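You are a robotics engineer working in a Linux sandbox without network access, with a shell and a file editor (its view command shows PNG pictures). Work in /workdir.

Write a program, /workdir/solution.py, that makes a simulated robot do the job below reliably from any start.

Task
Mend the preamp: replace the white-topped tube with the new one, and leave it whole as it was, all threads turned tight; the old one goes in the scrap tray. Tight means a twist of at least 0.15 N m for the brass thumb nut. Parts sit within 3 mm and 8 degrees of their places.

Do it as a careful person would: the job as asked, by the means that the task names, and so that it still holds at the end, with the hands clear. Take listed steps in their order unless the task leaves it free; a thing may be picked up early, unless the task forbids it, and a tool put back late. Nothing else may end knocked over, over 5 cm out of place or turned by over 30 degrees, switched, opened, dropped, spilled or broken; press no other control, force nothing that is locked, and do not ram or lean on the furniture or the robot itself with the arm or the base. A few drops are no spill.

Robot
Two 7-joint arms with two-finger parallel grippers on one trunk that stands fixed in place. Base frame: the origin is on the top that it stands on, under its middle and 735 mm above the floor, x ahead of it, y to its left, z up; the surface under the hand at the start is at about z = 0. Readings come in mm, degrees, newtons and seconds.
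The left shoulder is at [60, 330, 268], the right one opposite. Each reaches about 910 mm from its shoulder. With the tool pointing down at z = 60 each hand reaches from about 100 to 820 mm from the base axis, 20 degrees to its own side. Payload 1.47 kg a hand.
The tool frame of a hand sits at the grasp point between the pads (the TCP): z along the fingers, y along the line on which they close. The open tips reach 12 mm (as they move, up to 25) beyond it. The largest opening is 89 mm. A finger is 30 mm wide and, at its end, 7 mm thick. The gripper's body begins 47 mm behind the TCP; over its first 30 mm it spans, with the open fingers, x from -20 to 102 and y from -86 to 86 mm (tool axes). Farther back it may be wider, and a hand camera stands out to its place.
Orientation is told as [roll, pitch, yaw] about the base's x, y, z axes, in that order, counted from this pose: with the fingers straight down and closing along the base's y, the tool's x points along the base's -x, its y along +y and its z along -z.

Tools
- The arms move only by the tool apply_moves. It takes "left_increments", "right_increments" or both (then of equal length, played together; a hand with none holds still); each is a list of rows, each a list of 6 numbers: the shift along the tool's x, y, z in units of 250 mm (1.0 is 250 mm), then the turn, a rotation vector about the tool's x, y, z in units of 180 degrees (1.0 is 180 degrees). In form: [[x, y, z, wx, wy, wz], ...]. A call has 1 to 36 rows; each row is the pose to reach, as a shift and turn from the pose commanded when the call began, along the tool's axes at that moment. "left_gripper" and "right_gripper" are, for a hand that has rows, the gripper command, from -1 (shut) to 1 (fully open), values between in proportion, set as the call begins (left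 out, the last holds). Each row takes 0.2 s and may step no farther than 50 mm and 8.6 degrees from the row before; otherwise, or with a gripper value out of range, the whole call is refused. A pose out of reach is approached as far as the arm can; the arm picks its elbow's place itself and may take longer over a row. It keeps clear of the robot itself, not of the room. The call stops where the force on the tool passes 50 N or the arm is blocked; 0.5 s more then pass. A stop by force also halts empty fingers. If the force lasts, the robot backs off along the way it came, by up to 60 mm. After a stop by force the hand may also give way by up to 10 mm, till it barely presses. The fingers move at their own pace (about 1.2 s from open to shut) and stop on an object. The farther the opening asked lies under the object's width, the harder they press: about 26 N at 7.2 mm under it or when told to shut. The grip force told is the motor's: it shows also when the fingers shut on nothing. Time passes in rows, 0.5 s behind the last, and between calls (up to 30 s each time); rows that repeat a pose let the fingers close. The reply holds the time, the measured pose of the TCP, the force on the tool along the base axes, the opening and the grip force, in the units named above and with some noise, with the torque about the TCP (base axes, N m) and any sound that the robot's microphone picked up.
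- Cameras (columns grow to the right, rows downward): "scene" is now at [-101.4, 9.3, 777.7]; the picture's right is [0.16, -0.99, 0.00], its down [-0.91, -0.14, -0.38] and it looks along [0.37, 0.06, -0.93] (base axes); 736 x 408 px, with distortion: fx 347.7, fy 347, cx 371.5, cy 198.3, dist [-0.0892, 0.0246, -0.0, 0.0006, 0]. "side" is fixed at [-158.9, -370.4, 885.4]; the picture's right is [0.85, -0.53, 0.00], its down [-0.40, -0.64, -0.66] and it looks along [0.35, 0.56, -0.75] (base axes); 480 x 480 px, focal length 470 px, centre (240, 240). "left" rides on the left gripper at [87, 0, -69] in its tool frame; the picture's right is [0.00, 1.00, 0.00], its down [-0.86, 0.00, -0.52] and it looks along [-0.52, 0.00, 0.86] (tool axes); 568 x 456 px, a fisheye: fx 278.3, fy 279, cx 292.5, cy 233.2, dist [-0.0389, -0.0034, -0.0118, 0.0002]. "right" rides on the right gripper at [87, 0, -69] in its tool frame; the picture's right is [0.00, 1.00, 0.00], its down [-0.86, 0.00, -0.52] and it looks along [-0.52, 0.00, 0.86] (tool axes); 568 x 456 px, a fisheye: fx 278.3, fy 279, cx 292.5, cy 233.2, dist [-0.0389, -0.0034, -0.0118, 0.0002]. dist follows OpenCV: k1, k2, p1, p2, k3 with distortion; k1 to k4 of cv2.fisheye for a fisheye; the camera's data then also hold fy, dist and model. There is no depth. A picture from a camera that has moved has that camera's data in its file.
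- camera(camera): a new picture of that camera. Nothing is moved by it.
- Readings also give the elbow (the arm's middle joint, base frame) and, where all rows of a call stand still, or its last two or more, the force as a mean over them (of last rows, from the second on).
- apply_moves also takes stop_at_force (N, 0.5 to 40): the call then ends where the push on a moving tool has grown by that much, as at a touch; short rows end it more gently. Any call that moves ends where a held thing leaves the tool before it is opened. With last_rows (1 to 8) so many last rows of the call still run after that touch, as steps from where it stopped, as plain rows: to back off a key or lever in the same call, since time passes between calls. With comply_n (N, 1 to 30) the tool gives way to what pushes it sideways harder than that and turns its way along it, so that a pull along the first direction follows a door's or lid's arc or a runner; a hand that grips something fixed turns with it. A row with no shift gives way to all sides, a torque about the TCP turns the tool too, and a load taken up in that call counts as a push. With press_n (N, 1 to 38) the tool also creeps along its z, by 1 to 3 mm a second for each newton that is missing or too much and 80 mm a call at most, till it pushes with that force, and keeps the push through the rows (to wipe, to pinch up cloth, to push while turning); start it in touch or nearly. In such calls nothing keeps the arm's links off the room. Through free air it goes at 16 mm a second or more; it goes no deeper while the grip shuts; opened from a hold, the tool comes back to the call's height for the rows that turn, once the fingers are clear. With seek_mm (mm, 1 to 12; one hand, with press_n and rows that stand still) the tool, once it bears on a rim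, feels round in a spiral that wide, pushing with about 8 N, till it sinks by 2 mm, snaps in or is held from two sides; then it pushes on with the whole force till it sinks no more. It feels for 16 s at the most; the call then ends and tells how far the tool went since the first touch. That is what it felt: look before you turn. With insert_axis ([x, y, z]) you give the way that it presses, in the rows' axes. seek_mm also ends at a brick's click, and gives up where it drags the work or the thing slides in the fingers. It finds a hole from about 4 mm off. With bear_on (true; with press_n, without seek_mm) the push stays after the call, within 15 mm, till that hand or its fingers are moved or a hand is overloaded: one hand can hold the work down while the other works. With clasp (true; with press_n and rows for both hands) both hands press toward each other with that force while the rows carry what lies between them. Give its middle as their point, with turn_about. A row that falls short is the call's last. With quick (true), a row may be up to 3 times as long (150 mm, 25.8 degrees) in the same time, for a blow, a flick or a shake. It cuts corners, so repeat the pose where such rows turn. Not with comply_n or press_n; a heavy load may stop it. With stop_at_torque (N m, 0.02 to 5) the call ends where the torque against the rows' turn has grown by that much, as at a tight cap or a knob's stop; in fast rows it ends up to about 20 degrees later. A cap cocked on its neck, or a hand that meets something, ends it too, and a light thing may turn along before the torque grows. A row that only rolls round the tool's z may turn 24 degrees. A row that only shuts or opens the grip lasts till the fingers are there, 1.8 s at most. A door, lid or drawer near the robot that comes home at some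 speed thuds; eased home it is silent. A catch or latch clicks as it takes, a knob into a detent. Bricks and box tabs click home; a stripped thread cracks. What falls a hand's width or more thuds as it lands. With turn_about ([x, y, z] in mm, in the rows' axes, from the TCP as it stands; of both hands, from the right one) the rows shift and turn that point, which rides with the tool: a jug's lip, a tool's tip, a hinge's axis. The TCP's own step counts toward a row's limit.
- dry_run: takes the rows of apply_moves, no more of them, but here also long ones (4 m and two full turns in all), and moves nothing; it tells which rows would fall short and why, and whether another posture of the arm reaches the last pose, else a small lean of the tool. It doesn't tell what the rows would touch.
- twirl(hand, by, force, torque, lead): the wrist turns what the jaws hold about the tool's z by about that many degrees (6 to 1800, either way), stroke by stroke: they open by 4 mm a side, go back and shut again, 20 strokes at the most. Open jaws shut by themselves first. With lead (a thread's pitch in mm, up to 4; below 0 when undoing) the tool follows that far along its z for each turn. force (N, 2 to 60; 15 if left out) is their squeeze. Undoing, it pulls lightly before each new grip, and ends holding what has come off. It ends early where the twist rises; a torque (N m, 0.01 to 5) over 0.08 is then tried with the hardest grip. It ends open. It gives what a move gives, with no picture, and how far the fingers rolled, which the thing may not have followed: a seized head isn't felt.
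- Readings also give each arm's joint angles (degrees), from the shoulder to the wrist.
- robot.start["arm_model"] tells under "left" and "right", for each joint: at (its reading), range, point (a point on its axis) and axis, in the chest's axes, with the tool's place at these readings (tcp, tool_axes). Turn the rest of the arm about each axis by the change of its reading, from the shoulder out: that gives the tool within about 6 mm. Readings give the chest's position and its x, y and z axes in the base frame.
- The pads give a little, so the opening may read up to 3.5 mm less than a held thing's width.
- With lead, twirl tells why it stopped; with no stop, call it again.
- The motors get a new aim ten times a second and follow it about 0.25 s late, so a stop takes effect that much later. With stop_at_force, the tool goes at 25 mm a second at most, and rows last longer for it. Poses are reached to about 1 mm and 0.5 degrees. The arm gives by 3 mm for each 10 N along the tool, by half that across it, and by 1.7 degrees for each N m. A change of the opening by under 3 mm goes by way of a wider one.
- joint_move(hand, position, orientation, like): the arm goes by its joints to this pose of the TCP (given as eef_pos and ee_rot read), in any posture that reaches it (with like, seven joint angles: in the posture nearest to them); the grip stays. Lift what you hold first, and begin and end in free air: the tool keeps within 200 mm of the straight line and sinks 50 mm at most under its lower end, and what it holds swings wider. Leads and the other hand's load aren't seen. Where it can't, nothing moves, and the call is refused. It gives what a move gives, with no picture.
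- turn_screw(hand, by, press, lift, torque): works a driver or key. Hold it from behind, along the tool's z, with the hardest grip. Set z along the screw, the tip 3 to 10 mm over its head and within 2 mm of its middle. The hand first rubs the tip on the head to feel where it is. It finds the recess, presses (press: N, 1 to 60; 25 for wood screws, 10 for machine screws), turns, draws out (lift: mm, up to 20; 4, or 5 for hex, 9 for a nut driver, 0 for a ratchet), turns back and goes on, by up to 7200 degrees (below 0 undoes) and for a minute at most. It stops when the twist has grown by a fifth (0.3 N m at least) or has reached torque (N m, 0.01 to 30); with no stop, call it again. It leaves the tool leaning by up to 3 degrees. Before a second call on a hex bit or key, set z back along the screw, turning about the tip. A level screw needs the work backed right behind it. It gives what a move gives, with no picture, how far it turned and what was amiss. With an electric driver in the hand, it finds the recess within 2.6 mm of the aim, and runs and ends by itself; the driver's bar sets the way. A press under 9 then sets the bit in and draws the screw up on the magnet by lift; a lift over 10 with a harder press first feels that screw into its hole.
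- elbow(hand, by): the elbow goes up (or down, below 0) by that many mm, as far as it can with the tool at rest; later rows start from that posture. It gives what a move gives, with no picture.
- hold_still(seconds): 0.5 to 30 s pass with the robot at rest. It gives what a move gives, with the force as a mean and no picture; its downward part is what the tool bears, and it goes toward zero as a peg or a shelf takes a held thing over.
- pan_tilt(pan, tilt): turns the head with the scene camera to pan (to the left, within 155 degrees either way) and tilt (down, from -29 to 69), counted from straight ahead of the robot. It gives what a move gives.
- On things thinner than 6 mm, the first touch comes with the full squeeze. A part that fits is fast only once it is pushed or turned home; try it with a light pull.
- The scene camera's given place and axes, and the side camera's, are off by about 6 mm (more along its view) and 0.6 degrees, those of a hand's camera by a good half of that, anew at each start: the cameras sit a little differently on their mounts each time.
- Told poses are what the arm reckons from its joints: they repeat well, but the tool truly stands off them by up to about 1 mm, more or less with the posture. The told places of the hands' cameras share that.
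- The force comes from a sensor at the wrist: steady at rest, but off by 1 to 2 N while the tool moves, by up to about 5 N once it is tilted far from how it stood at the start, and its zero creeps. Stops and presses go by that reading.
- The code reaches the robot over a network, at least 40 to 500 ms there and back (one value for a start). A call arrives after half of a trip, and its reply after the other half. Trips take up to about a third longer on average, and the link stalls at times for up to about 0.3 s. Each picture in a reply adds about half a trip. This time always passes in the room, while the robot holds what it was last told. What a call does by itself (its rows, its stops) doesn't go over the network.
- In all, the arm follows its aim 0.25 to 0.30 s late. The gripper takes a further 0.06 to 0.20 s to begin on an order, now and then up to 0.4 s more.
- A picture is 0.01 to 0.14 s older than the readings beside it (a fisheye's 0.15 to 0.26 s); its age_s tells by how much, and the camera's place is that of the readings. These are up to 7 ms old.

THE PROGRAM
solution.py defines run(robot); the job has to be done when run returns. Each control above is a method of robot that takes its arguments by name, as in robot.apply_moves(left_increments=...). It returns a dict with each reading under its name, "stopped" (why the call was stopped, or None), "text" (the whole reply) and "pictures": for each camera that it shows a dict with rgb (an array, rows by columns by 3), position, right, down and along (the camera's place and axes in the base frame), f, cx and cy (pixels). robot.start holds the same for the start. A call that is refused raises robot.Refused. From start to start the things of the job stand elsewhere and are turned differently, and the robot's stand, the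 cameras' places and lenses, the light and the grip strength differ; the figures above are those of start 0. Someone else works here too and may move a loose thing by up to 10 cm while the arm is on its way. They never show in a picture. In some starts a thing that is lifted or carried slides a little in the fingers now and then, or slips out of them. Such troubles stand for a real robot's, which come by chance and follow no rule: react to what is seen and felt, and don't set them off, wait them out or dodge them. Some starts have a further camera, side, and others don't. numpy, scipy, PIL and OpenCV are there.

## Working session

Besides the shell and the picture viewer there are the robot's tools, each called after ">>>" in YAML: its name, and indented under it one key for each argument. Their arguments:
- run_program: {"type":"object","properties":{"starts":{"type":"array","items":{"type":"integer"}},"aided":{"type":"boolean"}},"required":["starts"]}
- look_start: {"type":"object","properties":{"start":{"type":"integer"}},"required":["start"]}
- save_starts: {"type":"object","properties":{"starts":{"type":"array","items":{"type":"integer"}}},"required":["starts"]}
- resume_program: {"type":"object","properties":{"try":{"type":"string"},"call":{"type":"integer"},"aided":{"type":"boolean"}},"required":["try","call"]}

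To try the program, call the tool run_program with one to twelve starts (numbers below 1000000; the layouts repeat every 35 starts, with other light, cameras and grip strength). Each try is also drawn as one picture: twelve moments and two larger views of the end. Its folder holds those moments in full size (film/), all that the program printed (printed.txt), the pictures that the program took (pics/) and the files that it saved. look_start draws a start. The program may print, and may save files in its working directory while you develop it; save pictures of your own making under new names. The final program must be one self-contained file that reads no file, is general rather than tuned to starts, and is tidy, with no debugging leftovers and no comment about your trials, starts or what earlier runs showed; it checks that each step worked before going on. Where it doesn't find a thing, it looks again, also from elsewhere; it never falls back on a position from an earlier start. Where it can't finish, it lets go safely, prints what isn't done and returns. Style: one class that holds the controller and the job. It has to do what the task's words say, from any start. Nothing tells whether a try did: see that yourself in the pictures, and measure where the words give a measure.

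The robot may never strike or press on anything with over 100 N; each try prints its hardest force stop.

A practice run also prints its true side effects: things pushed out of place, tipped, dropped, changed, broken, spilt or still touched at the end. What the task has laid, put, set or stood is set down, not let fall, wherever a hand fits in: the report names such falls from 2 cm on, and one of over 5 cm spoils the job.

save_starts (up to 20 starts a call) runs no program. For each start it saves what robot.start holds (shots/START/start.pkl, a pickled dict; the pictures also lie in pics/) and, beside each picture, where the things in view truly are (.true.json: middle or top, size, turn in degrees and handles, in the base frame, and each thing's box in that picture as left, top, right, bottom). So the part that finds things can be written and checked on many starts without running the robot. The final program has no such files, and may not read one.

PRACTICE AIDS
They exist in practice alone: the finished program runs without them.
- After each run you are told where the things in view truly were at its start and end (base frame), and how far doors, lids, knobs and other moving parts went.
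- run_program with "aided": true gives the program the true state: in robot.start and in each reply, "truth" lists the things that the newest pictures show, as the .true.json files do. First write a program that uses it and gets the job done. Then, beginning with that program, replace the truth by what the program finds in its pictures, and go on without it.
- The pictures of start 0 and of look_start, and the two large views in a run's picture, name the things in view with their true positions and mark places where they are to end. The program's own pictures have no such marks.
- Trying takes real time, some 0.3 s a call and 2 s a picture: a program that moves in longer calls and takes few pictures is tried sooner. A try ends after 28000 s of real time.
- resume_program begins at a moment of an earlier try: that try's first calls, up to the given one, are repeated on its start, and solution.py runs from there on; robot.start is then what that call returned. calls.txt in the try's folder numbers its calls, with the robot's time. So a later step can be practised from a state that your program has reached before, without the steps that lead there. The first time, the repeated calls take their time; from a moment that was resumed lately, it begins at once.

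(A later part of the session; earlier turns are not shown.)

>>> run_program:
  starts: [29,30,31,32,33,37,39,42,45,51,54,69]
  aided: true

```text
start 29: the program ran to its end; ended at 1477 s after 795 calls; force stops 0; side effects: none; picture: runs/039_start29/film.png
truly, at the start (base frame, mm): tube cage middle [245.0, 200.0, 81.0], turned -90.0 degrees; tube middle [245.0, 226.0, 77.0], turned -90.0 degrees; tube middle [341.0, 331.0, 36.0], turned -31.0 degrees; brass thumb nut middle [245.0, 268.0, 129.0], turned -90.0 degrees; brass thumb nut middle [245.0, 132.0, 129.0], turned -90.0 degrees; white-topped tube middle [245.0, 174.0, 77.0], turned -90.0 degrees; scrap tray top [222.0, -244.0, 4.0], turned -68.0 degrees; preamp leaflet middle [556.0, 114.0, 133.0], turned -78.0 degrees; tube preamp middle [269.0, 200.0, 72.0], turned -90.0 degrees; preamp board middle [275.0, 200.0, 12.0], turned -90.0 degrees; teal band t-shirt middle [455.0, 622.0, 36.0], its own corners (two of the hem, then the upper outer ends) [[376.0, 622.0, 2.0], [448.0, 633.0, 2.0], [502.0, 529.0, 1.0], [400.0, 705.0, 1.0]], the middle of its top edge [537.0, 609.0, 5.0], 19% lying open
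truly, at the end (base frame, mm): tube cage middle [244.0, 198.0, 81.0], turned -90.0 degrees; tube middle [244.0, 225.0, 77.0], turned -90.0 degrees; tube middle [245.0, 173.0, 77.0], turned -90.0 degrees; brass thumb nut middle [244.0, 267.0, 129.0], turned 31.0 degrees; brass thumb nut middle [245.0, 131.0, 129.0], turned -129.0 degrees; white-topped tube middle [222.0, -243.0, 41.0], turned -90.0 degrees; scrap tray top [222.0, -244.0, 4.0], turned -68.0 degrees; preamp leaflet middle [556.0, 114.0, 133.0], turned -78.0 degrees; orange band t-shirt middle [445.0, -222.0, 36.0], its own corners (two of the hem, then the upper outer ends) [[524.0, -223.0, 2.0], [452.0, -233.0, 2.0], [398.0, -130.0, 1.0], [500.0, -305.0, 1.0]], the middle of its top edge [363.0, -209.0, 5.0], 19% lying open; tube preamp middle [268.0, 199.0, 72.0], turned -90.0 degrees; scrap tray middle [222.0, -244.0, 14.0], turned -68.0 degrees; preamp board middle [275.0, 199.0, 12.0], turned -90.0 degrees
Trying to put the cage back: the cage slipped out
Trying to tighten the right nut: the right nut slipped out
The preamp is mended.

start 30: the program ran to its end; ended at 1245 s after 697 calls; force stops 0; side effects: none; picture: runs/039_start30/film.png
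truly, at the start (base frame, mm): tube cage middle [245.0, 200.0, 81.0], turned -90.0 degrees; tube middle [245.0, 226.0, 77.0], turned -90.0 degrees; tube middle [136.0, 195.0, 37.0], turned 152.0 degrees; brass thumb nut middle [245.0, 268.0, 129.0], turned -90.0 degrees; brass thumb nut middle [245.0, 132.0, 129.0], turned -90.0 degrees; white-topped tube middle [245.0, 174.0, 77.0], turned -90.0 degrees; scrap tray top [254.0, -242.0, 4.0], turned -101.0 degrees; teal band t-shirt middle [455.0, 622.0, 36.0], its own corners (two of the hem, then the upper outer ends) [[376.0, 622.0, 2.0], [448.0, 633.0, 2.0], [502.0, 529.0, 1.0], [400.0, 705.0, 1.0]], the middle of its top edge [537.0, 609.0, 5.0], 19% lying open; preamp leaflet middle [536.0, 123.0, 133.0], turned -86.0 degrees; tube preamp middle [269.0, 200.0, 72.0], turned -90.0 degrees; preamp board middle [275.0, 200.0, 12.0], turned -90.0 degrees
truly, at the end (base frame, mm): tube cage middle [243.0, 199.0, 81.0], turned -90.0 degrees; tube middle [243.0, 225.0, 77.0], turned -90.0 degrees; tube middle [243.0, 173.0, 77.0], turned -91.0 degrees; brass thumb nut middle [243.0, 267.0, 129.0], turned 115.0 degrees; brass thumb nut middle [243.0, 131.0, 129.0], turned -130.0 degrees; white-topped tube middle [256.0, -235.0, 41.0], turned -90.0 degrees; scrap tray top [254.0, -242.0, 4.0], turned -101.0 degrees; preamp leaflet middle [536.0, 123.0, 133.0], turned -86.0 degrees; orange band t-shirt middle [445.0, -222.0, 36.0], its own corners (two of the hem, then the upper outer ends) [[524.0, -222.0, 2.0], [452.0, -233.0, 2.0], [398.0, -129.0, 1.0], [500.0, -305.0, 1.0]], the middle of its top edge [363.0, -209.0, 5.0], 19% lying open; tube preamp middle [267.0, 199.0, 72.0], turned -90.0 degrees; scrap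 tray middle [254.0, -242.0, 14.0], turned -101.0 degrees; preamp board middle [274.0, 200.0, 12.0], turned -90.0 degrees
Trying to tighten the left nut: the fingers missed the left nut
The preamp is mended.

start 31: the program crashed; ended at 1832 s after 1099 calls; force stops 0; side effects: none; picture: runs/039_start31/film.png
truly, at the start (base frame, mm): tube cage middle [245.0, 200.0, 81.0], turned -90.0 degrees; tube middle [245.0, 226.0, 77.0], turned -90.0 degrees; tube middle [314.0, 334.0, 46.0], turned 84.0 degrees; brass thumb nut middle [245.0, 268.0, 129.0], turned -90.0 degrees; brass thumb nut middle [245.0, 132.0, 129.0], turned -90.0 degrees; white-topped tube middle [245.0, 174.0, 77.0], turned -90.0 degrees; scrap tray top [233.0, -245.0, 4.0], turned -105.0 degrees; preamp leaflet middle [535.0, 161.0, 133.0], turned -85.0 degrees; tube preamp middle [269.0, 200.0, 72.0], turned -90.0 degrees; teal band t-shirt middle [455.0, 622.0, 36.0], its own corners (two of the hem, then the upper outer ends) [[376.0, 622.0, 2.0], [448.0, 633.0, 2.0], [502.0, 529.0, 1.0], [400.0, 705.0, 1.0]], the middle of its top edge [537.0, 609.0, 5.0], 19% lying open; preamp board middle [275.0, 200.0, 12.0], turned -90.0 degrees; orange band t-shirt middle [445.0, -222.0, 36.0], its own corners (two of the hem, then the upper outer ends) [[524.0, -223.0, 2.0], [452.0, -233.0, 2.0], [398.0, -130.0, 1.0], [500.0, -305.0, 1.0]], the middle of its top edge [363.0, -209.0, 5.0], 19% lying open
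truly, at the end (base frame, mm): tube cage middle [244.0, 201.0, 81.0], turned -90.0 degrees; tube middle [244.0, 228.0, 77.0], turned -90.0 degrees; tube middle [244.0, 176.0, 77.0], turned -92.0 degrees; brass thumb nut middle [288.0, 263.0, 45.0], turned -77.0 degrees; brass thumb nut middle [339.0, 41.0, 16.0], turned 101.0 degrees; white-topped tube middle [234.0, -238.0, 41.0], turned -90.0 degrees; scrap tray top [233.0, -245.0, 4.0], turned -105.0 degrees; tube preamp middle [268.0, 202.0, 72.0], turned -90.0 degrees; preamp board middle [275.0, 201.0, 12.0], turned -90.0 degrees; preamp leaflet middle [535.0, 161.0, 133.0], turned -85.0 degrees
Trying to take off the left nut: the left nut slipped out
Trying to tighten the left nut: the cage slipped out
Trying to tighten the left nut: the cage slipped out
Trying to tighten the left nut: the fingers found no room round the left nut
dev guard

start 32: the program ran to its end; ended at 1449 s after 707 calls; force stops 0; side effects: none; picture: runs/039_start32/film.png
truly, at the start (base frame, mm): tube cage middle [245.0, 200.0, 81.0], turned -90.0 degrees; tube middle [245.0, 226.0, 77.0], turned -90.0 degrees; tube middle [281.0, 451.0, 37.0], turned -77.0 degrees; brass thumb nut middle [245.0, 268.0, 129.0], turned -90.0 degrees; brass thumb nut middle [245.0, 132.0, 129.0], turned -90.0 degrees; white-topped tube middle [245.0, 174.0, 77.0], turned -90.0 degrees; scrap tray top [200.0, -239.0, 4.0], turned -109.0 degrees; teal band t-shirt middle [455.0, 622.0, 36.0], its own corners (two of the hem, then the upper outer ends) [[376.0, 622.0, 2.0], [448.0, 633.0, 2.0], [502.0, 529.0, 1.0], [400.0, 705.0, 1.0]], the middle of its top edge [537.0, 609.0, 5.0], 19% lying open; preamp leaflet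 middle [554.0, 138.0, 133.0], turned -99.0 degrees; tube preamp middle [269.0, 200.0, 72.0], turned -90.0 degrees; preamp board middle [275.0, 200.0, 12.0], turned -90.0 degrees
truly, at the end (base frame, mm): tube cage middle [245.0, 202.0, 81.0], turned -90.0 degrees; tube middle [246.0, 228.0, 77.0], turned -90.0 degrees; tube middle [247.0, 176.0, 78.0], turned -93.0 degrees; brass thumb nut middle [246.0, 270.0, 129.0], turned -53.0 degrees; brass thumb nut middle [246.0, 134.0, 129.0], turned 47.0 degrees; white-topped tube middle [199.0, -233.0, 41.0], turned -90.0 degrees; scrap tray top [200.0, -239.0, 4.0], turned -109.0 degrees; preamp leaflet middle [554.0, 138.0, 133.0], turned -99.0 degrees; orange band t-shirt middle [445.0, -222.0, 36.0], its own corners (two of the hem, then the upper outer ends) [[524.0, -223.0, 2.0], [452.0, -233.0, 2.0], [398.0, -130.0, 1.0], [500.0, -305.0, 1.0]], the middle of its top edge [363.0, -209.0, 5.0], 19% lying open; tube preamp middle [270.0, 202.0, 72.0], turned -90.0 degrees; preamp board middle [276.0, 201.0, 12.0], turned -90.0 degrees; scrap tray middle [200.0, -239.0, 14.0], turned -109.0 degrees
Trying to take off the right nut: the right nut slipped out
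The preamp is mended.

start 33: the program ran to its end; ended at 1495 s after 725 calls; force stops 0; side effects: none; picture: runs/039_start33/film.png
truly, at the start (base frame, mm): tube cage middle [245.0, 200.0, 81.0], turned -90.0 degrees; tube middle [245.0, 226.0, 77.0], turned -90.0 degrees; tube middle [273.0, 395.0, 46.0], turned 76.0 degrees; brass thumb nut middle [245.0, 268.0, 129.0], turned -90.0 degrees; brass thumb nut middle [245.0, 132.0, 129.0], turned -90.0 degrees; white-topped tube middle [245.0, 174.0, 77.0], turned -90.0 degrees; scrap tray top [268.0, -232.0, 4.0], turned -103.0 degrees; preamp leaflet middle [504.0, 210.0, 133.0], turned -96.0 degrees; tube preamp middle [269.0, 200.0, 72.0], turned -90.0 degrees; preamp board middle [275.0, 200.0, 12.0], turned -90.0 degrees
truly, at the end (base frame, mm): tube cage middle [244.0, 202.0, 81.0], turned -90.0 degrees; tube middle [244.0, 227.0, 77.0], turned -90.0 degrees; tube middle [243.0, 175.0, 77.0], turned -88.0 degrees; brass thumb nut middle [244.0, 269.0, 129.0], turned 171.0 degrees; brass thumb nut middle [244.0, 133.0, 129.0], turned -127.0 degrees; white-topped tube middle [272.0, -224.0, 41.0], turned -90.0 degrees; scrap tray top [268.0, -232.0, 4.0], turned -103.0 degrees; orange band t-shirt middle [445.0, -222.0, 36.0], its own corners (two of the hem, then the upper outer ends) [[524.0, -223.0, 2.0], [452.0, -233.0, 2.0], [398.0, -130.0, 1.0], [500.0, -305.0, 1.0]], the middle of its top edge [363.0, -209.0, 5.0], 19% lying open; preamp leaflet middle [504.0, 210.0, 133.0], turned -96.0 degrees; tube preamp middle [268.0, 201.0, 72.0], turned -90.0 degrees; scrap tray middle [268.0, -232.0, 14.0], turned -103.0 degrees; preamp board middle [275.0, 201.0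, 12.0], turned -90.0 degrees
The preamp is mended.

start 37: the program ran to its end; ended at 1407 s after 718 calls; force stops 0; side effects: none; picture: runs/039_start37/film.png
truly, at the start (base frame, mm): tube cage middle [245.0, 200.0, 81.0], turned -90.0 degrees; tube middle [245.0, 226.0, 77.0], turned -90.0 degrees; tube middle [338.0, 330.0, 36.0], turned -170.0 degrees; brass thumb nut middle [245.0, 268.0, 129.0], turned -90.0 degrees; brass thumb nut middle [245.0, 132.0, 129.0], turned -90.0 degrees; white-topped tube middle [245.0, 174.0, 77.0], turned -90.0 degrees; scrap tray top [239.0, -235.0, 4.0], turned -82.0 degrees; tube preamp middle [269.0, 200.0, 72.0], turned -90.0 degrees; teal band t-shirt middle [455.0, 622.0, 36.0], its own corners (two of the hem, then the upper outer ends) [[376.0, 622.0, 2.0], [448.0, 633.0, 2.0], [502.0, 529.0, 1.0], [400.0, 705.0, 1.0]], the middle of its top edge [537.0, 609.0, 5.0], 19% lying open; preamp leaflet middle [529.0, 218.0, 133.0], turned -96.0 degrees; preamp board middle [275.0, 200.0, 12.0], turned -90.0 degrees
truly, at the end (base frame, mm): tube cage middle [244.0, 198.0, 81.0], turned -90.0 degrees; tube middle [244.0, 225.0, 77.0], turned -90.0 degrees; tube middle [245.0, 173.0, 77.0], turned -89.0 degrees; brass thumb nut middle [245.0, 267.0, 129.0], turned -144.0 degrees; brass thumb nut middle [244.0, 131.0, 129.0], turned 53.0 degrees; white-topped tube middle [241.0, -228.0, 41.0], turned -90.0 degrees; scrap tray top [239.0, -235.0, 4.0], turned -82.0 degrees; orange band t-shirt middle [445.0, -222.0, 36.0], its own corners (two of the hem, then the upper outer ends) [[524.0, -223.0, 2.0], [452.0, -233.0, 2.0], [398.0, -130.0, 1.0], [500.0, -305.0, 1.0]], the middle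 of its top edge [363.0, -209.0, 5.0], 19% lying open; preamp leaflet middle [529.0, 218.0, 133.0], turned -96.0 degrees; tube preamp middle [268.0, 199.0, 72.0], turned -90.0 degrees; scrap tray middle [239.0, -235.0, 14.0], turned -82.0 degrees; preamp board middle [275.0, 200.0, 12.0], turned -90.0 degrees
The preamp is mended.

start 39: the program ran to its end; ended at 1298 s after 669 calls; force stops 0; side effects: none; picture: runs/039_start39/film.png
truly, at the start (base frame, mm): tube cage middle [245.0, 200.0, 81.0], turned -90.0 degrees; tube middle [245.0, 226.0, 77.0], turned -90.0 degrees; tube middle [134.0, 182.0, 37.0], turned 74.0 degrees; brass thumb nut middle [245.0, 268.0, 129.0], turned -90.0 degrees; brass thumb nut middle [245.0, 132.0, 129.0], turned -90.0 degrees; white-topped tube middle [245.0, 174.0, 77.0], turned -90.0 degrees; scrap tray top [247.0, -205.0, 4.0], turned -91.0 degrees; teal band t-shirt middle [455.0, 622.0, 36.0], its own corners (two of the hem, then the upper outer ends) [[376.0, 622.0, 2.0], [448.0, 633.0, 2.0], [502.0, 529.0, 1.0], [400.0, 705.0, 1.0]], the middle of its top edge [537.0, 609.0, 5.0], 19% lying open; preamp leaflet middle [511.0, 218.0, 133.0], turned -92.0 degrees; tube preamp middle [269.0, 200.0, 72.0], turned -90.0 degrees; preamp board middle [275.0, 200.0, 12.0], turned -90.0 degrees
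truly, at the end (base frame, mm): tube cage middle [246.0, 203.0, 81.0], turned -90.0 degrees; tube middle [245.0, 228.0, 77.0], turned -90.0 degrees; tube middle [245.0, 176.0, 77.0], turned -94.0 degrees; brass thumb nut middle [245.0, 270.0, 129.0], turned 168.0 degrees; brass thumb nut middle [245.0, 134.0, 129.0], turned -125.0 degrees; white-topped tube middle [247.0, -202.0, 41.0], turned -91.0 degrees; scrap tray top [247.0, -205.0, 4.0], turned -91.0 degrees; orange band t-shirt middle [445.0, -222.0, 36.0], its own corners (two of the hem, then the upper outer ends) [[524.0, -222.0, 2.0], [452.0, -233.0, 2.0], [398.0, -129.0, 1.0], [500.0, -305.0, 1.0]], the middle of its top edge [363.0, -209.0, 5.0], 19% lying open; preamp leaflet middle [511.0, 218.0, 133.0], turned -92.0 degrees; scrap tray middle [247.0, -205.0, 14.0], turned -91.0 degrees; tube preamp middle [269.0, 202.0, 72.0], turned -90.0 degrees; preamp board middle [275.0, 201.0, 12.0], turned -90.0 degrees
The preamp is mended.

start 42: the program ran to its end; ended at 1178 s after 660 calls; force stops 0; side effects: none; picture: runs/039_start42/film.png
truly, at the start (base frame, mm): tube cage middle [245.0, 200.0, 81.0], turned -90.0 degrees; tube middle [245.0, 226.0, 77.0], turned -90.0 degrees; tube middle [201.0, 349.0, 46.0], turned 50.0 degrees; brass thumb nut middle [245.0, 268.0, 129.0], turned -90.0 degrees; brass thumb nut middle [245.0, 132.0, 129.0], turned -90.0 degrees; white-topped tube middle [245.0, 174.0, 77.0], turned -90.0 degrees; scrap tray top [222.0, -240.0, 4.0], turned -95.0 degrees; preamp leaflet middle [529.0, 182.0, 133.0], turned -103.0 degrees; tube preamp middle [269.0, 200.0, 72.0], turned -90.0 degrees; orange band t-shirt middle [445.0, -222.0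, 36.0], its own corners (two of the hem, then the upper outer ends) [[524.0, -223.0, 2.0], [452.0, -233.0, 2.0], [398.0, -130.0, 1.0], [500.0, -305.0, 1.0]], the middle of its top edge [363.0, -209.0, 5.0], 19% lying open; preamp board middle [275.0, 200.0, 12.0], turned -90.0 degrees; teal band t-shirt middle [455.0, 622.0, 36.0], its own corners (two of the hem, then the upper outer ends) [[376.0, 622.0, 2.0], [448.0, 633.0, 2.0], [502.0, 529.0, 1.0], [400.0, 705.0, 1.0]], the middle of its top edge [537.0, 609.0, 5.0], 19% lying open
truly, at the end (base frame, mm): tube cage middle [246.0, 200.0, 81.0], turned -90.0 degrees; tube middle [246.0, 226.0, 77.0], turned -90.0 degrees; tube middle [247.0, 174.0, 77.0], turned -93.0 degrees; brass thumb nut middle [246.0, 268.0, 129.0], turned 132.0 degrees; brass thumb nut middle [246.0, 132.0, 129.0], turned -125.0 degrees; white-topped tube middle [222.0, -240.0, 41.0], turned -90.0 degrees; scrap tray top [222.0, -240.0, 4.0], turned -95.0 degrees; orange band t-shirt middle [445.0, -222.0, 36.0], its own corners (two of the hem, then the upper outer ends) [[524.0, -223.0, 2.0], [452.0, -233.0, 2.0], [398.0, -130.0, 1.0], [500.0, -305.0, 1.0]], the middle of its top edge [363.0, -209.0, 5.0], 19% lying open; preamp leaflet middle [529.0, 182.0, 133.0], turned -103.0 degrees; tube preamp middle [270.0, 200.0, 72.0], turned -90.0 degrees; scrap tray middle [222.0, -240.0, 14.0], turned -95.0 degrees; preamp board middle [276.0, 200.0, 12.0], turned -90.0 degrees
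The preamp is mended.

start 45: the program ran to its end; ended at 1590 s after 748 calls; force stops 0; side effects: none; picture: runs/039_start45/film.png
truly, at the start (base frame, mm): tube cage middle [245.0, 250.0, 81.0], turned -90.0 degrees; tube middle [245.0, 276.0, 77.0], turned -90.0 degrees; tube middle [331.0, 598.0, 15.0], turned 66.0 degrees; brass thumb nut middle [245.0, 318.0, 129.0], turned -90.0 degrees; brass thumb nut middle [245.0, 182.0, 129.0], turned -90.0 degrees; white-topped tube middle [245.0, 224.0, 77.0], turned -90.0 degrees; scrap tray top [244.0, -194.0, 4.0], turned -109.0 degrees; preamp leaflet middle [544.0, 217.0, 133.0], turned -86.0 degrees; orange band t-shirt middle [445.0, -172.0, 36.0], its own corners (two of the hem, then the upper outer ends) [[524.0, -172.0, 2.0], [452.0, -183.0, 2.0], [398.0, -79.0, 1.0], [500.0, -255.0, 1.0]], the middle of its top edge [363.0, -159.0, 5.0], 19% lying open; tube preamp middle [269.0, 250.0, 72.0], turned -90.0 degrees; preamp board middle [275.0, 250.0, 12.0], turned -90.0 degrees; scrap tray middle [244.0, -194.0, 14.0], turned -109.0 degrees
truly, at the end (base frame, mm): tube cage middle [246.0, 251.0, 81.0], turned -90.0 degrees; tube middle [246.0, 278.0, 77.0], turned -90.0 degrees; tube middle [246.0, 226.0, 77.0], turned -93.0 degrees; brass thumb nut middle [246.0, 320.0, 129.0], turned 132.0 degrees; brass thumb nut middle [246.0, 184.0, 129.0], turned -130.0 degrees; white-topped tube middle [248.0, -189.0, 41.0], turned -90.0 degrees; scrap tray top [244.0, -194.0, 4.0], turned -109.0 degrees; orange band t-shirt middle [445.0, -172.0, 36.0], its own corners (two of the hem, then the upper outer ends) [[524.0, -172.0, 2.0], [452.0, -183.0, 2.0], [398.0, -79.0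, 1.0], [500.0, -255.0, 1.0]], the middle of its top edge [363.0, -159.0, 5.0], 19% lying open; scrap tray middle [244.0, -194.0, 14.0], turned -109.0 degrees; preamp leaflet middle [544.0, 217.0, 133.0], turned -86.0 degrees; tube preamp middle [270.0, 252.0, 72.0], turned -90.0 degrees
The preamp is mended.

start 51: the program ran to its end; ended at 1366 s after 699 calls; force stops 0; side effects: none; picture: runs/039_start51/film.png
truly, at the start (base frame, mm): tube cage middle [245.0, 200.0, 81.0], turned -90.0 degrees; tube middle [245.0, 226.0, 77.0], turned -90.0 degrees; tube middle [303.0, 434.0, 46.0], turned 39.0 degrees; brass thumb nut middle [245.0, 268.0, 129.0], turned -90.0 degrees; brass thumb nut middle [245.0, 132.0, 129.0], turned -90.0 degrees; white-topped tube middle [245.0, 174.0, 77.0], turned -90.0 degrees; scrap tray top [203.0, -225.0, 4.0], turned -102.0 degrees; preamp leaflet middle [541.0, 129.0, 133.0], turned -101.0 degrees; teal band t-shirt middle [455.0, 622.0, 36.0], its own corners (two of the hem, then the upper outer ends) [[376.0, 622.0, 2.0], [448.0, 633.0, 2.0], [502.0, 529.0, 1.0], [400.0, 705.0, 1.0]], the middle of its top edge [537.0, 609.0, 5.0], 19% lying open; orange band t-shirt middle [445.0, -222.0, 36.0], its own corners (two of the hem, then the upper outer ends) [[524.0, -223.0, 2.0], [452.0, -233.0, 2.0], [398.0, -130.0, 1.0], [500.0, -305.0, 1.0]], the middle of its top edge [363.0, -209.0, 5.0], 19% lying open; tube preamp middle [269.0, 200.0, 72.0], turned -90.0 degrees; preamp board middle [275.0, 200.0, 12.0], turned -90.0 degrees
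truly, at the end (base frame, mm): tube cage middle [247.0, 199.0, 81.0], turned -90.0 degrees; tube middle [247.0, 226.0, 77.0], turned -90.0 degrees; tube middle [248.0, 174.0, 77.0], turned -89.0 degrees; brass thumb nut middle [247.0, 268.0, 129.0], turned -50.0 degrees; brass thumb nut middle [247.0, 132.0, 129.0], turned -122.0 degrees; white-topped tube middle [204.0, -220.0, 41.0], turned -95.0 degrees; scrap tray top [203.0, -225.0, 4.0], turned -102.0 degrees; preamp leaflet middle [541.0, 129.0, 133.0], turned -101.0 degrees; orange band t-shirt middle [445.0, -222.0, 36.0], its own corners (two of the hem, then the upper outer ends) [[524.0, -223.0, 2.0], [452.0, -233.0, 2.0], [398.0, -130.0, 1.0], [500.0, -305.0, 1.0]], the middle of its top edge [363.0, -209.0, 5.0], 19% lying open; tube preamp middle [271.0, 200.0, 72.0], turned -90.0 degrees; scrap tray middle [203.0, -225.0, 14.0], turned -102.0 degrees; preamp board middle [276.0, 200.0, 12.0], turned -90.0 degrees
The preamp is mended.

start 54: the program crashed; ended at 1692 s after 999 calls; force stops 0; side effects: none; picture: runs/039_start54/film.png
truly, at the start (base frame, mm): tube cage middle [245.0, 200.0, 81.0], turned -90.0 degrees; tube middle [245.0, 226.0, 77.0], turned -90.0 degrees; tube middle [175.0, 349.0, 37.0], turned -117.0 degrees; brass thumb nut middle [245.0, 268.0, 129.0], turned -90.0 degrees; brass thumb nut middle [245.0, 132.0, 129.0], turned -90.0 degrees; white-topped tube middle [245.0, 174.0, 77.0], turned -90.0 degrees; scrap tray top [232.0, -238.0, 4.0], turned -109.0 degrees; teal band t-shirt middle [455.0, 622.0, 36.0], its own corners (two of the hem, then the upper outer ends) [[376.0, 622.0, 2.0], [448.0, 633.0, 2.0], [502.0, 529.0, 1.0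], [400.0, 705.0, 1.0]], the middle of its top edge [537.0, 609.0, 5.0], 19% lying open; tube preamp middle [269.0, 200.0, 72.0], turned -90.0 degrees; preamp leaflet middle [510.0, 232.0, 133.0], turned -84.0 degrees; preamp board middle [275.0, 200.0, 12.0], turned -90.0 degrees
truly, at the end (base frame, mm): tube cage middle [243.0, 200.0, 81.0], turned -90.0 degrees; tube middle [243.0, 226.0, 77.0], turned -90.0 degrees; tube middle [243.0, 174.0, 77.0], turned -88.0 degrees; brass thumb nut middle [285.0, 82.0, 16.0], turned -62.0 degrees; brass thumb nut middle [339.0, 42.0, 16.0], turned 101.0 degrees; white-topped tube middle [236.0, -232.0, 41.0], turned -93.0 degrees; scrap tray top [232.0, -238.0, 4.0], turned -109.0 degrees; tube preamp middle [267.0, 200.0, 72.0], turned -90.0 degrees; preamp board middle [274.0, 200.0, 12.0], turned -90.0 degrees; preamp leaflet middle [510.0, 232.0, 133.0], turned -84.0 degrees
Trying to tighten the right nut: the right nut slipped out
Trying to tighten the left nut: the left nut slipped out
Trying to tighten the left nut: the fingers found no room round the left nut
Trying to tighten the left nut: the fingers found no room round the left nut
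dev guard

start 69: the program ran to its end; ended at 1243 s after 719 calls; force stops 0; side effects: none; picture: runs/039_start69/film.png
truly, at the start (base frame, mm): tube cage middle [245.0, 200.0, 81.0], turned -90.0 degrees; tube middle [245.0, 226.0, 77.0], turned -90.0 degrees; tube middle [212.0, 40.0, 46.0], turned 74.0 degrees; brass thumb nut middle [245.0, 268.0, 129.0], turned -90.0 degrees; brass thumb nut middle [245.0, 132.0, 129.0], turned -90.0 degrees; white-topped tube middle [245.0, 174.0, 77.0], turned -90.0 degrees; scrap tray top [214.0, -244.0, 4.0], turned -72.0 degrees; preamp leaflet middle [506.0, 239.0, 133.0], turned -89.0 degrees; tube preamp middle [269.0, 200.0, 72.0], turned -90.0 degrees; preamp board middle [275.0, 200.0, 12.0], turned -90.0 degrees; orange band t-shirt middle [445.0, -222.0, 36.0], its own corners (two of the hem, then the upper outer ends) [[524.0, -222.0, 2.0], [452.0, -233.0, 2.0], [398.0, -129.0, 1.0], [500.0, -305.0, 1.0]], the middle of its top edge [363.0, -209.0, 5.0], 19% lying open
truly, at the end (base frame, mm): tube cage middle [244.0, 198.0, 81.0], turned -90.0 degrees; tube middle [244.0, 225.0, 77.0], turned -90.0 degrees; tube middle [244.0, 173.0, 77.0], turned -89.0 degrees; brass thumb nut middle [244.0, 267.0, 129.0], turned -49.0 degrees; brass thumb nut middle [244.0, 131.0, 129.0], turned -127.0 degrees; white-topped tube middle [215.0, -243.0, 41.0], turned -90.0 degrees; scrap tray top [214.0, -244.0, 4.0], turned -72.0 degrees; orange band t-shirt middle [445.0, -222.0, 36.0], its own corners (two of the hem, then the upper outer ends) [[524.0, -222.0, 2.0], [452.0, -233.0, 2.0], [398.0, -129.0, 1.0], [500.0, -305.0, 1.0]], the middle of its top edge [363.0, -209.0,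 5.0], 19% lying open; preamp leaflet middle [506.0, 239.0, 133.0], turned -89.0 degrees; tube preamp middle [268.0, 199.0, 72.0], turned -90.0 degrees; preamp board middle [275.0, 200.0, 12.0], turned -90.0 degrees; scrap tray middle [214.0, -244.0, 14.0], turned -72.0 degrees
The preamp is mended.
```

```bash
cd /workdir; wc -l src/*.py; cat src/a_head.py src/a_robot.py
```

```text
  223 src/a_head.py
  170 src/a_robot.py
  445 src/b_see.py
  849 src/c_job.py
   68 src/debug.py
 1755 total
"""Mends the preamp: swaps its white-topped tube for the new one and closes it up again.

Lengths are in mm and angles in degrees. A "place" is (x, y, turn) on the table. The preamp's own
axes start in the middle of its cage: u points to its back and v to its left.
"""
import re
from collections import defaultdict
from functools import lru_cache, partial
from heapq import heappop, heappush
from itertools import islice, tee
from types import SimpleNamespace as Record

import cv2
import numpy as np
from scipy.optimize import least_squares
from scipy.spatial.transform import Rotation

UP = np.array([0.0, 0.0, 1.0])
HANDS = ("right", "left")

# Heights over the table.
MAT, TRAY_FLOOR, TRAY_RIM, CHASSIS, PARTS_TOP, CAGE_TOP, STUD_TOP = 9, 4, 28, 39, 76, 123, 135
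# The preamp's parts, in its own axes.
BOARD = (-60, 120), (-240, 240)
BODY = (-45, 105), (-105, 105)
TRANSFORMER = (56, 98), (19, 80)
CAPACITORS = (77, -69, 0), (77, -30, 0)
KNOBS = (-58, -45), (-82, 82)
RING_STANDS = (-15, 180, 0), (75, 180, 0)
CAGE = (-28, 28), (-83, 83)
TRAY = (-57, 57), (-42, 42)
STUD_V, SOCKET_V = 68, 26
NUTS = {"right nut": -STUD_V, "left nut": STUD_V}
CAGE_HEIGHT, HOLE_RADIUS, THREAD_TURNS, PITCH = 84, 3.3, 6, 1.0
NUT_HEIGHT, NUT_RADIUS, BOSS = 13, 12.2, 4  # The boss is the narrow underside of a nut.
# A tube, along its axis: pins, brown base, glass, and a dome round DOME.
PINS, BASE, DOME, TUBE_LENGTH, BASE_RADIUS, GLASS_RADIUS = 11, 29.5, 60.3, 74, 14.6, 13.7
FLAT_TILT = 91.7  # from the vertical, of a tube that lies on level ground
# Where parts wait on the free end of the mat, in the board's axes.
WAITING = {"cage": (-15, -204), "new tube": (92, -215), "old tube": (92, -215),
           "left nut": (40, -158), "right nut": (94, -158)}
# A tube or a nut that is laid at this spot, with its top this way, is easy to stand up.
LYING_SPOT, TUBE_WAY, NUT_WAY = (40, -190), 235, 205
# How a nut gets back upright, by the quarter turns that it is off: the hand's lean as it takes the
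# nut and its roll from there, after which the nut falls the rest of a quarter turn.
NUT_ROLLS = (), ((30, -65), (-30, 65), (15, -50), (-15, 50), (45, -65), (0, 50)), ((45, -80), (-30, 80))
# How far the TCP is over the underside of what the hand holds from above.
NUT_HOLD, TUBE_HOLD, CAGE_HOLD = 27.5, 65, 83
# What the opening reads with a thing between the fingers.
WIDTHS = {"nut": (20.5, 27.5), "tube": (23, 33), "cage": (52, 60)}
# The hand's turns against the preamp as a tube goes in (clear of the posts, with the red mark in
# view), and their costs.
FITTING_TURNS = (-52, 0), (45, 3)
# How far back from a point and how high over it the hand is held to look at it, best first.
CLOSE_UP = (90, 100), (40, 120), (140, 115), (90, 160), (0, 160), (-50, 190)
FROM_ABOVE = (20, 85), (0, 120), (-40, 130), (60, 130)
TIGHT = 0.28  # N m, with a margin over what is asked
# Joint angles of an arm that is out of the way, and of one that is about to work.
PARKED = {"right": (-20, -30, 0, 120, 0, 90, 0), "left": (-168, 25, 0, 95, 0, 60, 0)}
READY = {"right": (45, -10, 0, 105, 0, 85, 0), "left": (-25, -20, 0, 105, 0, 95, 0)}
HAND_CAMERA = np.array([87.0, 0.0, -69.0])
ROW_UNITS = np.array([250, 250, 250, 180, 180, 180])
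WIDE_OPEN, HOVER = 89, 70


# ---------------------------------------------------------------------------------- geometry

def unit(v):
    return v / (np.linalg.norm(v, axis=-1, keepdims=True) + 1e-9)


def heading(angle):
    a = np.radians(angle)
    return np.stack([np.cos(a), np.sin(a), np.zeros_like(a)], -1)


def bearing(v):
    return np.degrees(np.arctan2(v[1], v[0]))


def leaning(azimuth, tilt):
    """The direction that leans from the vertical by tilt toward azimuth."""
    t = np.radians(tilt)[..., None]
    return heading(azimuth) * np.sin(t) + UP * np.cos(t)


def wrapped(angle):
    return (angle + 180) % 360 - 180


def turned(axis, angle):
    return Rotation.from_rotvec(np.asarray(axis) * angle, degrees=True).as_matrix()


def turn_between(a, b):
    """The rotation vector from orientation a to b, in the axes of a."""
    return Rotation.from_matrix(a.T @ b).as_rotvec(degrees=True)


def aligning(a, b):
    """The least rotation that takes direction a to b."""
    return turned(unit(np.cross(a, b)), np.degrees(np.arccos(np.clip(a @ b, -1, 1))))


def downward(yaw):
    """The tool's axes with the fingers straight down."""
    return turned(UP, yaw) @ np.diag([-1.0, 1.0, -1.0])


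def grid(*axes):
    return np.stack(np.meshgrid(*axes, indexing="ij"), -1).astype(float)


def placed(place, points):
    """Points given in a thing's own axes, for one place of it or for many."""
    place, points = np.asarray(place, float)[..., None, :], np.asarray(points, float)
    c, s = np.cos(np.radians(place[..., 2])), np.sin(np.radians(place[..., 2]))
    u, v, z = points[..., 0], points[..., 1], points[..., 2]
    return np.stack([place[..., 0] + c * u - s * v, place[..., 1] + s * u + c * v, z + 0 * c], -1)


def rim(shape, z, spacing=10):
    """Points round a rectangle, and their outward normals."""
    points, normals = [], []
    for k in (0, 1):
        low, high = shape[1 - k]
        for t in np.linspace(low + 5, high - 5, int((high - low) / spacing) + 1):
            for side, sign in zip(shape[k], (-1, 1)):
                points.append((side, t, z) if k == 0 else (t, side, z))
                normals.append((sign, 0, 0) if k == 0 else (0, sign, 0))
    return np.array(points, float), np.array(normals, float)


def block(place, u, v, z, corner=0):
    """An upright box with rounded corners."""
    middle = placed(place, [[np.mean(u), np.mean(v), np.mean(z)]])[0]
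    return Record(middle=middle, axes=turned(UP, place[2]), corner=corner, top=z[1],
                  half=np.ptp([u, v, z], axis=1) / 2)


def post(point, radius, z):
    return block((point[0], point[1], 0), (-radius, radius), (-radius, radius), z, radius)


def outside(a, b):
    """The signed distance from a shape, given the distances along two of its axes."""
    return np.hypot(np.maximum(a, 0), np.maximum(b, 0)) + np.minimum(np.maximum(a, b), 0)


def beside(solid, points):
    """The signed distance of points from a solid, as seen from above."""
    d = np.abs((points - solid.middle) @ solid.axes) - solid.half + solid.corner
    return outside(d[..., 0], d[..., 1]) - solid.corner


def distance(solid, points):
    return outside(beside(solid, points), np.abs(points[..., 2] - solid.middle[2]) - solid.half[2])


def hidden(solids, eye, points):
    """Which points the solids hide from the eye."""
    covered, span = np.zeros(points.shape[:-1], bool), np.vstack([eye, points.reshape(-1, 3)]).T.copy()
    low, high = span.min(1), span.max(1)
    for solid in solids:
        if (np.abs(solid.middle - (low + high) / 2) > (high - low) / 2 + np.abs(solid.axes) @ solid.half).any():
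            continue
        start, way = (eye - solid.middle) @ solid.axes, (points - eye) @ solid.axes + 1e-9
        half = solid.half - np.array([0.2, 0.2, 0]) * solid.corner
        a, b = (-half - start) / way, (half - start) / way
        covered |= np.minimum(a, b).max(-1).clip(0) < np.maximum(a, b).min(-1).clip(None, 1)
    return covered


def shell(x, y, z, far_y=None, spacing=7):
    """Points on a box whose width may change from y at z[0] to far_y at z[1]."""
    far_y = far_y or y
    counts = [int(abs(b - a) / spacing) + 2 for a, b in (x, far_y, z)]
    s = grid(*[np.linspace(0, 1, n) for n in counts]).reshape(-1, 3)
    a, b, c = s[((s == 0) | (s == 1)).any(1)].T
    across = (1 - c) * (y[0] + b * (y[1] - y[0])) + c * (far_y[0] + b * (far_y[1] - far_y[0]))
    return np.c_[x[0] + a * (x[1] - x[0]), across, z[0] + c * (z[1] - z[0])]


def circle(axis, step):
    """Directions all round an axis, or round each of many."""
    a = unit(np.cross(axis, [0.6, 0.8, 0.01]))
    return heading(np.arange(0.0, 360, step))[:, :2] @ np.stack([a, np.cross(axis, a)], -2)


def nut_shape(centre, axis):
    return np.vstack([centre + axis * t * NUT_HEIGHT + NUT_RADIUS * circle(axis, 45) for t in (-0.5, 0.5)])


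def tube_shape(centre, axis):
    profile = ((0, 9), (PINS, 15), (BASE, 15), (45, 14), (DOME, 14), (TUBE_LENGTH, 3))
    return np.vstack([centre + axis * (t - TUBE_LENGTH / 2) + r * circle(axis, 45) for t, r in profile])


def tube_solid(tube):
    level = np.hypot(*tube.axis[:2])
    length, height = 15 + 22 * level, 15 + 22 * abs(tube.axis[2])
    return block((*tube.centre[:2], bearing(tube.axis)), (-length, length), (-15, 15),
                 (tube.centre[2] - height, tube.centre[2] + height), 15)


def climb(score, start, span, rounds=5, steps=2):
    """Finds the best of a score over ever finer grids; the score takes many tries at once."""
    best, span = np.array(start, float), np.array(span, float)
    moves = grid(*[np.linspace(-1, 1, 2 * steps + 1) if s else [0] for s in span])
    for _ in range(rounds):
        tries = best + moves.reshape(-1, len(span)) * span
        values = np.concatenate([score(tries[i:i + 4000]) for i in range(0, len(tries), 4000)])
        best, span = tries[np.argmax(values)], span / 2
    return best, values.max()


def peaks(values, count):
    """Flat indices of the highest local peaks of a map."""
    values = values.astype(np.float32)
    top = (values >= cv2.dilate(values, np.ones((7, 7), np.uint8))) & (values > 0)
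    return sorted(np.flatnonzero(top), key=lambda i: -values.flat[i])[:count]


# ---------------------------------------------------------------------------------- hand and arm

def pose(position, tool, opening=WIDE_OPEN, cost=0.0):
    """A pose of the hand; where there is a choice, those of low cost come first."""
    return Record(position=np.array(position, float), tool=tool, opening=opening, cost=cost)


def shifted(goal, step):
    return pose(goal.position + step, goal.tool, goal.opening, goal.cost)


def raised(goal, height):
    return shifted(goal, UP * height)


def between(a, b, share):
    return pose(a.position + (b.position - a.position) * share,
                a.tool @ turned(turn_between(a.tool, b.tool), share))


def tip_reach(opening):
    return float(np.interp(opening, [12, 25, 35, 50, 70, 89], [25, 24.8, 24.2, 22.3, 18.4, 11.8]))


def hand_shape(opening):
    """The hand's convex parts in the tool's axes: (fingers, the rest, what its camera can't see)."""
    tip, pad = tip_reach(opening), opening / 2
    finger = [shell((-15, 15), (pad, pad + 7), (tip, tip - 12)),
              shell((-15, 15), (pad, pad + 13), (tip - 12, tip - 42))]
    knuckle = [shell((-18, 18), (pad, pad + 14), (tip - 42, tip - 72), (pad - 5, pad + 43), 10),
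               shell((-18, 18), (pad - 5, pad + 48), (tip - 72, tip - 90), spacing=12)]
    body = [shell((-22, 38), (-52, 52), (-47, -160), spacing=14)]
    behind = [shell((68, 112), (-15, 15), (-66, -106), spacing=12),
              shell((38, 68), (-15, 15), (-85, -130), spacing=15),
              shell((-58, -22), (-30, 30), (-88, -127), spacing=14)]
    return (finger + [part * [1, -1, 1] for part in finger],
            knuckle + [part * [1, -1, 1] for part in knuckle] + body, behind)


@lru_cache(None)
def hand_points(opening):
    """Points on the hand, and the room that each of them needs."""
    fingers, body, behind = hand_shape(opening)
    fingers, rest = np.vstack(fingers), np.vstack(body + behind)
    return np.vstack([fingers, rest]), np.repeat([2, 7], [len(fingers), len(rest)])


def hand_room(goal, solids, load=None):
    """How much more room than they need the hand and its load have at a pose."""
    points, needs = hand_points(round(goal.opening))
    over_table = (goal.position[2] + points @ goal.tool[2] - needs)[needs > 2].min()
    if load is not None:
        points, needs = np.vstack([points, load]), np.r_[needs, np.full(len(load), 6)]
    points = goal.position + points @ goal.tool.T
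    near = [solid for solid in solids if beside(solid, goal.position) < 220]
    return min([over_table] + [(distance(solid, points) - needs).min() for solid in near])


def arm_at(model, angles):
    """The arm's joints and its tool's pose at these joint angles."""
    angles = np.array(angles, float)
    turn, shift, joints, axes = np.eye(3), model.chest, [], []
    steps = turned(model.axis, (angles - model.at)[:, None])
    for point, axis, step in zip(model.point, model.axis, steps):
        joints.append(turn @ point + shift)
        axes.append(turn @ axis)
        turn = turn @ step
        shift = joints[-1] - turn @ point
    arm = pose(turn @ model.tcp + shift, turn @ model.tool_axes.T)
    arm.angles, arm.joints, arm.axes = angles, np.array(joints), np.array(axes)
    return arm


def posture(model, goal):
    """The arm as near to a pose as it gets with its elbow up; "fits" tells if it gets there."""
    upright = np.array([0, 0, 0.02, 0, 0, 0])

    def misses(angles):
        arm = arm_at(model, np.r_[angles, 0])
        return np.r_[arm.position - goal.position, 200 * (arm.tool - goal.tool)[:, 2], upright @ angles]

    def slopes(angles):
        arm = arm_at(model, np.r_[angles, 0])
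        motion = np.c_[np.cross(arm.axes, arm.position - arm.joints),
                       200 * np.cross(arm.axes, arm.tool[:, 2])]
        return np.vstack([np.radians(motion[:6]).T, upright])

    low, high = np.array([[-130, -85, -42, 25, -110, 15], [130, 90, 42, 180, 110, 165]])
    swing = bearing(goal.position - 200 * goal.tool[:, 2] - model.point[0]) * model.axis[0, 2]
    start = np.clip([swing, -10, 0, 110, 0, 80], low + 1, high - 1)
    best = least_squares(misses, start, slopes, (low, high), ftol=1e-3, max_nfev=40)
    arm = arm_at(model, np.r_[best.x, 0])
    roll = turn_between(arm.tool, goal.tool)[2] * np.sign(arm.axes[6] @ arm.tool[:, 2])
    arm = arm_at(model, np.r_[best.x, roll])
    arm.fits = np.linalg.norm(best.fun[:6]) < 1.5 and abs(roll) < 165
    return arm


def arm_room(arm, solids):
    """How much room the forearm and the wrist have."""
    bends = [arm.joints[3], arm.joints[5], arm.position - 247 * arm.tool[:, 2],
             arm.position - 170 * arm.tool[:, 2]]
    spine = np.vstack([np.linspace(a, b, 5)[1:] for a, b in zip(bends, bends[1:])])
    others = [solid for solid in solids if beside(solid, arm.joints[0]) > 0]  # all but its own stand
    return min([spine[:, 2].min() - MAT] + [distance(solid, spine).min() for solid in others]) - 55


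def tube_grasps(tube):
    """Ways to take a tube between the fingers, sorted into kinds by how it would sit in the hand."""
    if tube.tilt == 0:
        choices = [(yaw, 53, 45, 0) for yaw in range(0, 360, 15)]
    else:
        choices = [(bearing(tube.axis) + flip + skew, along, opening, cost + (48 - along) / 7)
                   for flip in (0, 180) for along in (48, 36, 28, 20)
                   for skew, opening, cost in ((0, 54, 0), (0, 42, 2), (0, 36, 5), (12, 46, 5), (-12, 46, 5))]
    kinds = defaultdict(list)
    for yaw, along, opening, cost in choices:
        for lean in range(-60, 61, 15):
            tool = downward(yaw) @ turned((0, 1, 0), lean)
            fingers = tool[:, 2]
            position = tube.centre + tube.axis * (along - TUBE_LENGTH / 2) - 12 * fingers
            grasp = pose(position, tool, opening, cost + (lean / 15) ** 2 / 2 + abs(lean) / 10)
            grasps = kinds[(along, *np.round(tube.axis @ tool, 1)[::2])]
            if tube.tilt <= 65:
                grasps.append(grasp)
                continue
            # The fingers' corners reach only so deep under the middle of a lying tube.
            corner = 12.8 * abs(fingers[2]) + 15 * abs(tool[2, 0])
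            for depth, extra in ((10.5, 0), (4, 6), (-1.5, 20))[:3 if abs(lean) <= 15 else 2]:
                grasps.append(pose(position + UP * (corner - depth), tool, opening, grasp.cost + extra))
    return list(kinds.values())


def carried(name, points, grasp, righting=np.eye(3), lying=False):
    """A thing in the hand: its outline in the tool's axes, and the tool's axes to put it down with."""
    return Record(name=name, points=(points - grasp.position) @ grasp.tool, resting=righting @ grasp.tool,
                  lying=lying)


def nut_grasps(nut, lean, roll, aside):
    """Ways to put the fingers round a nut's rim, at a lean from which a roll turns it toward upright."""
    way = bearing(nut.axis)
    if nut.tilt % 180 == 0:
        yaws = [(yaw, 0) for yaw in range(0, 360, 15)]
    elif roll:
        yaws = [(way + 180 * (roll > 0), 0)]
    else:
        yaws = [(way + flip + skew, abs(skew)) for flip in (0, 180) for skew in (0, -16, 16)]
    offset = lean / 4.5 + aside, 0, NUT_HEIGHT / 2 - NUT_HOLD - 3.3 * (lean != 0)
    tools = [(downward(yaw) @ turned((0, 1, 0), lean), cost) for yaw, cost in yaws]
    return [pose(nut.centre + tool @ offset, tool, opening, cost + 40 - opening)
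            for tool, cost in tools for opening in (40, 32)]


def nut_load(name, nut, grasp, roll):
    """A nut in a grasp; unless it is upright after the roll, it is to lie where it can be rolled on."""
    righting, lying = turned(grasp.tool[:, 1], roll), nut.tilt - abs(roll) > 55
    if lying:
        righting = turned(UP, NUT_WAY - bearing(righting @ nut.axis)) @ righting
    return carried(name, nut_shape(nut.centre, nut.axis), grasp, righting, lying)


def tube_load(name, tube, grasp, lying=False):
    """A tube as it comes to be in a grasp, whose pads turn it square to them."""
    across = grasp.tool[:, 1]
    axis = unit(tube.axis - across * (tube.axis @ across))
    way = bearing(axis)
    righting = (turned(UP, TUBE_WAY - way) @ aligning(axis, leaning(way, FLAT_TILT)) if lying else
                aligning(axis, UP))
    return carried(name, tube_shape(tube.centre, axis), grasp, righting, lying)
```

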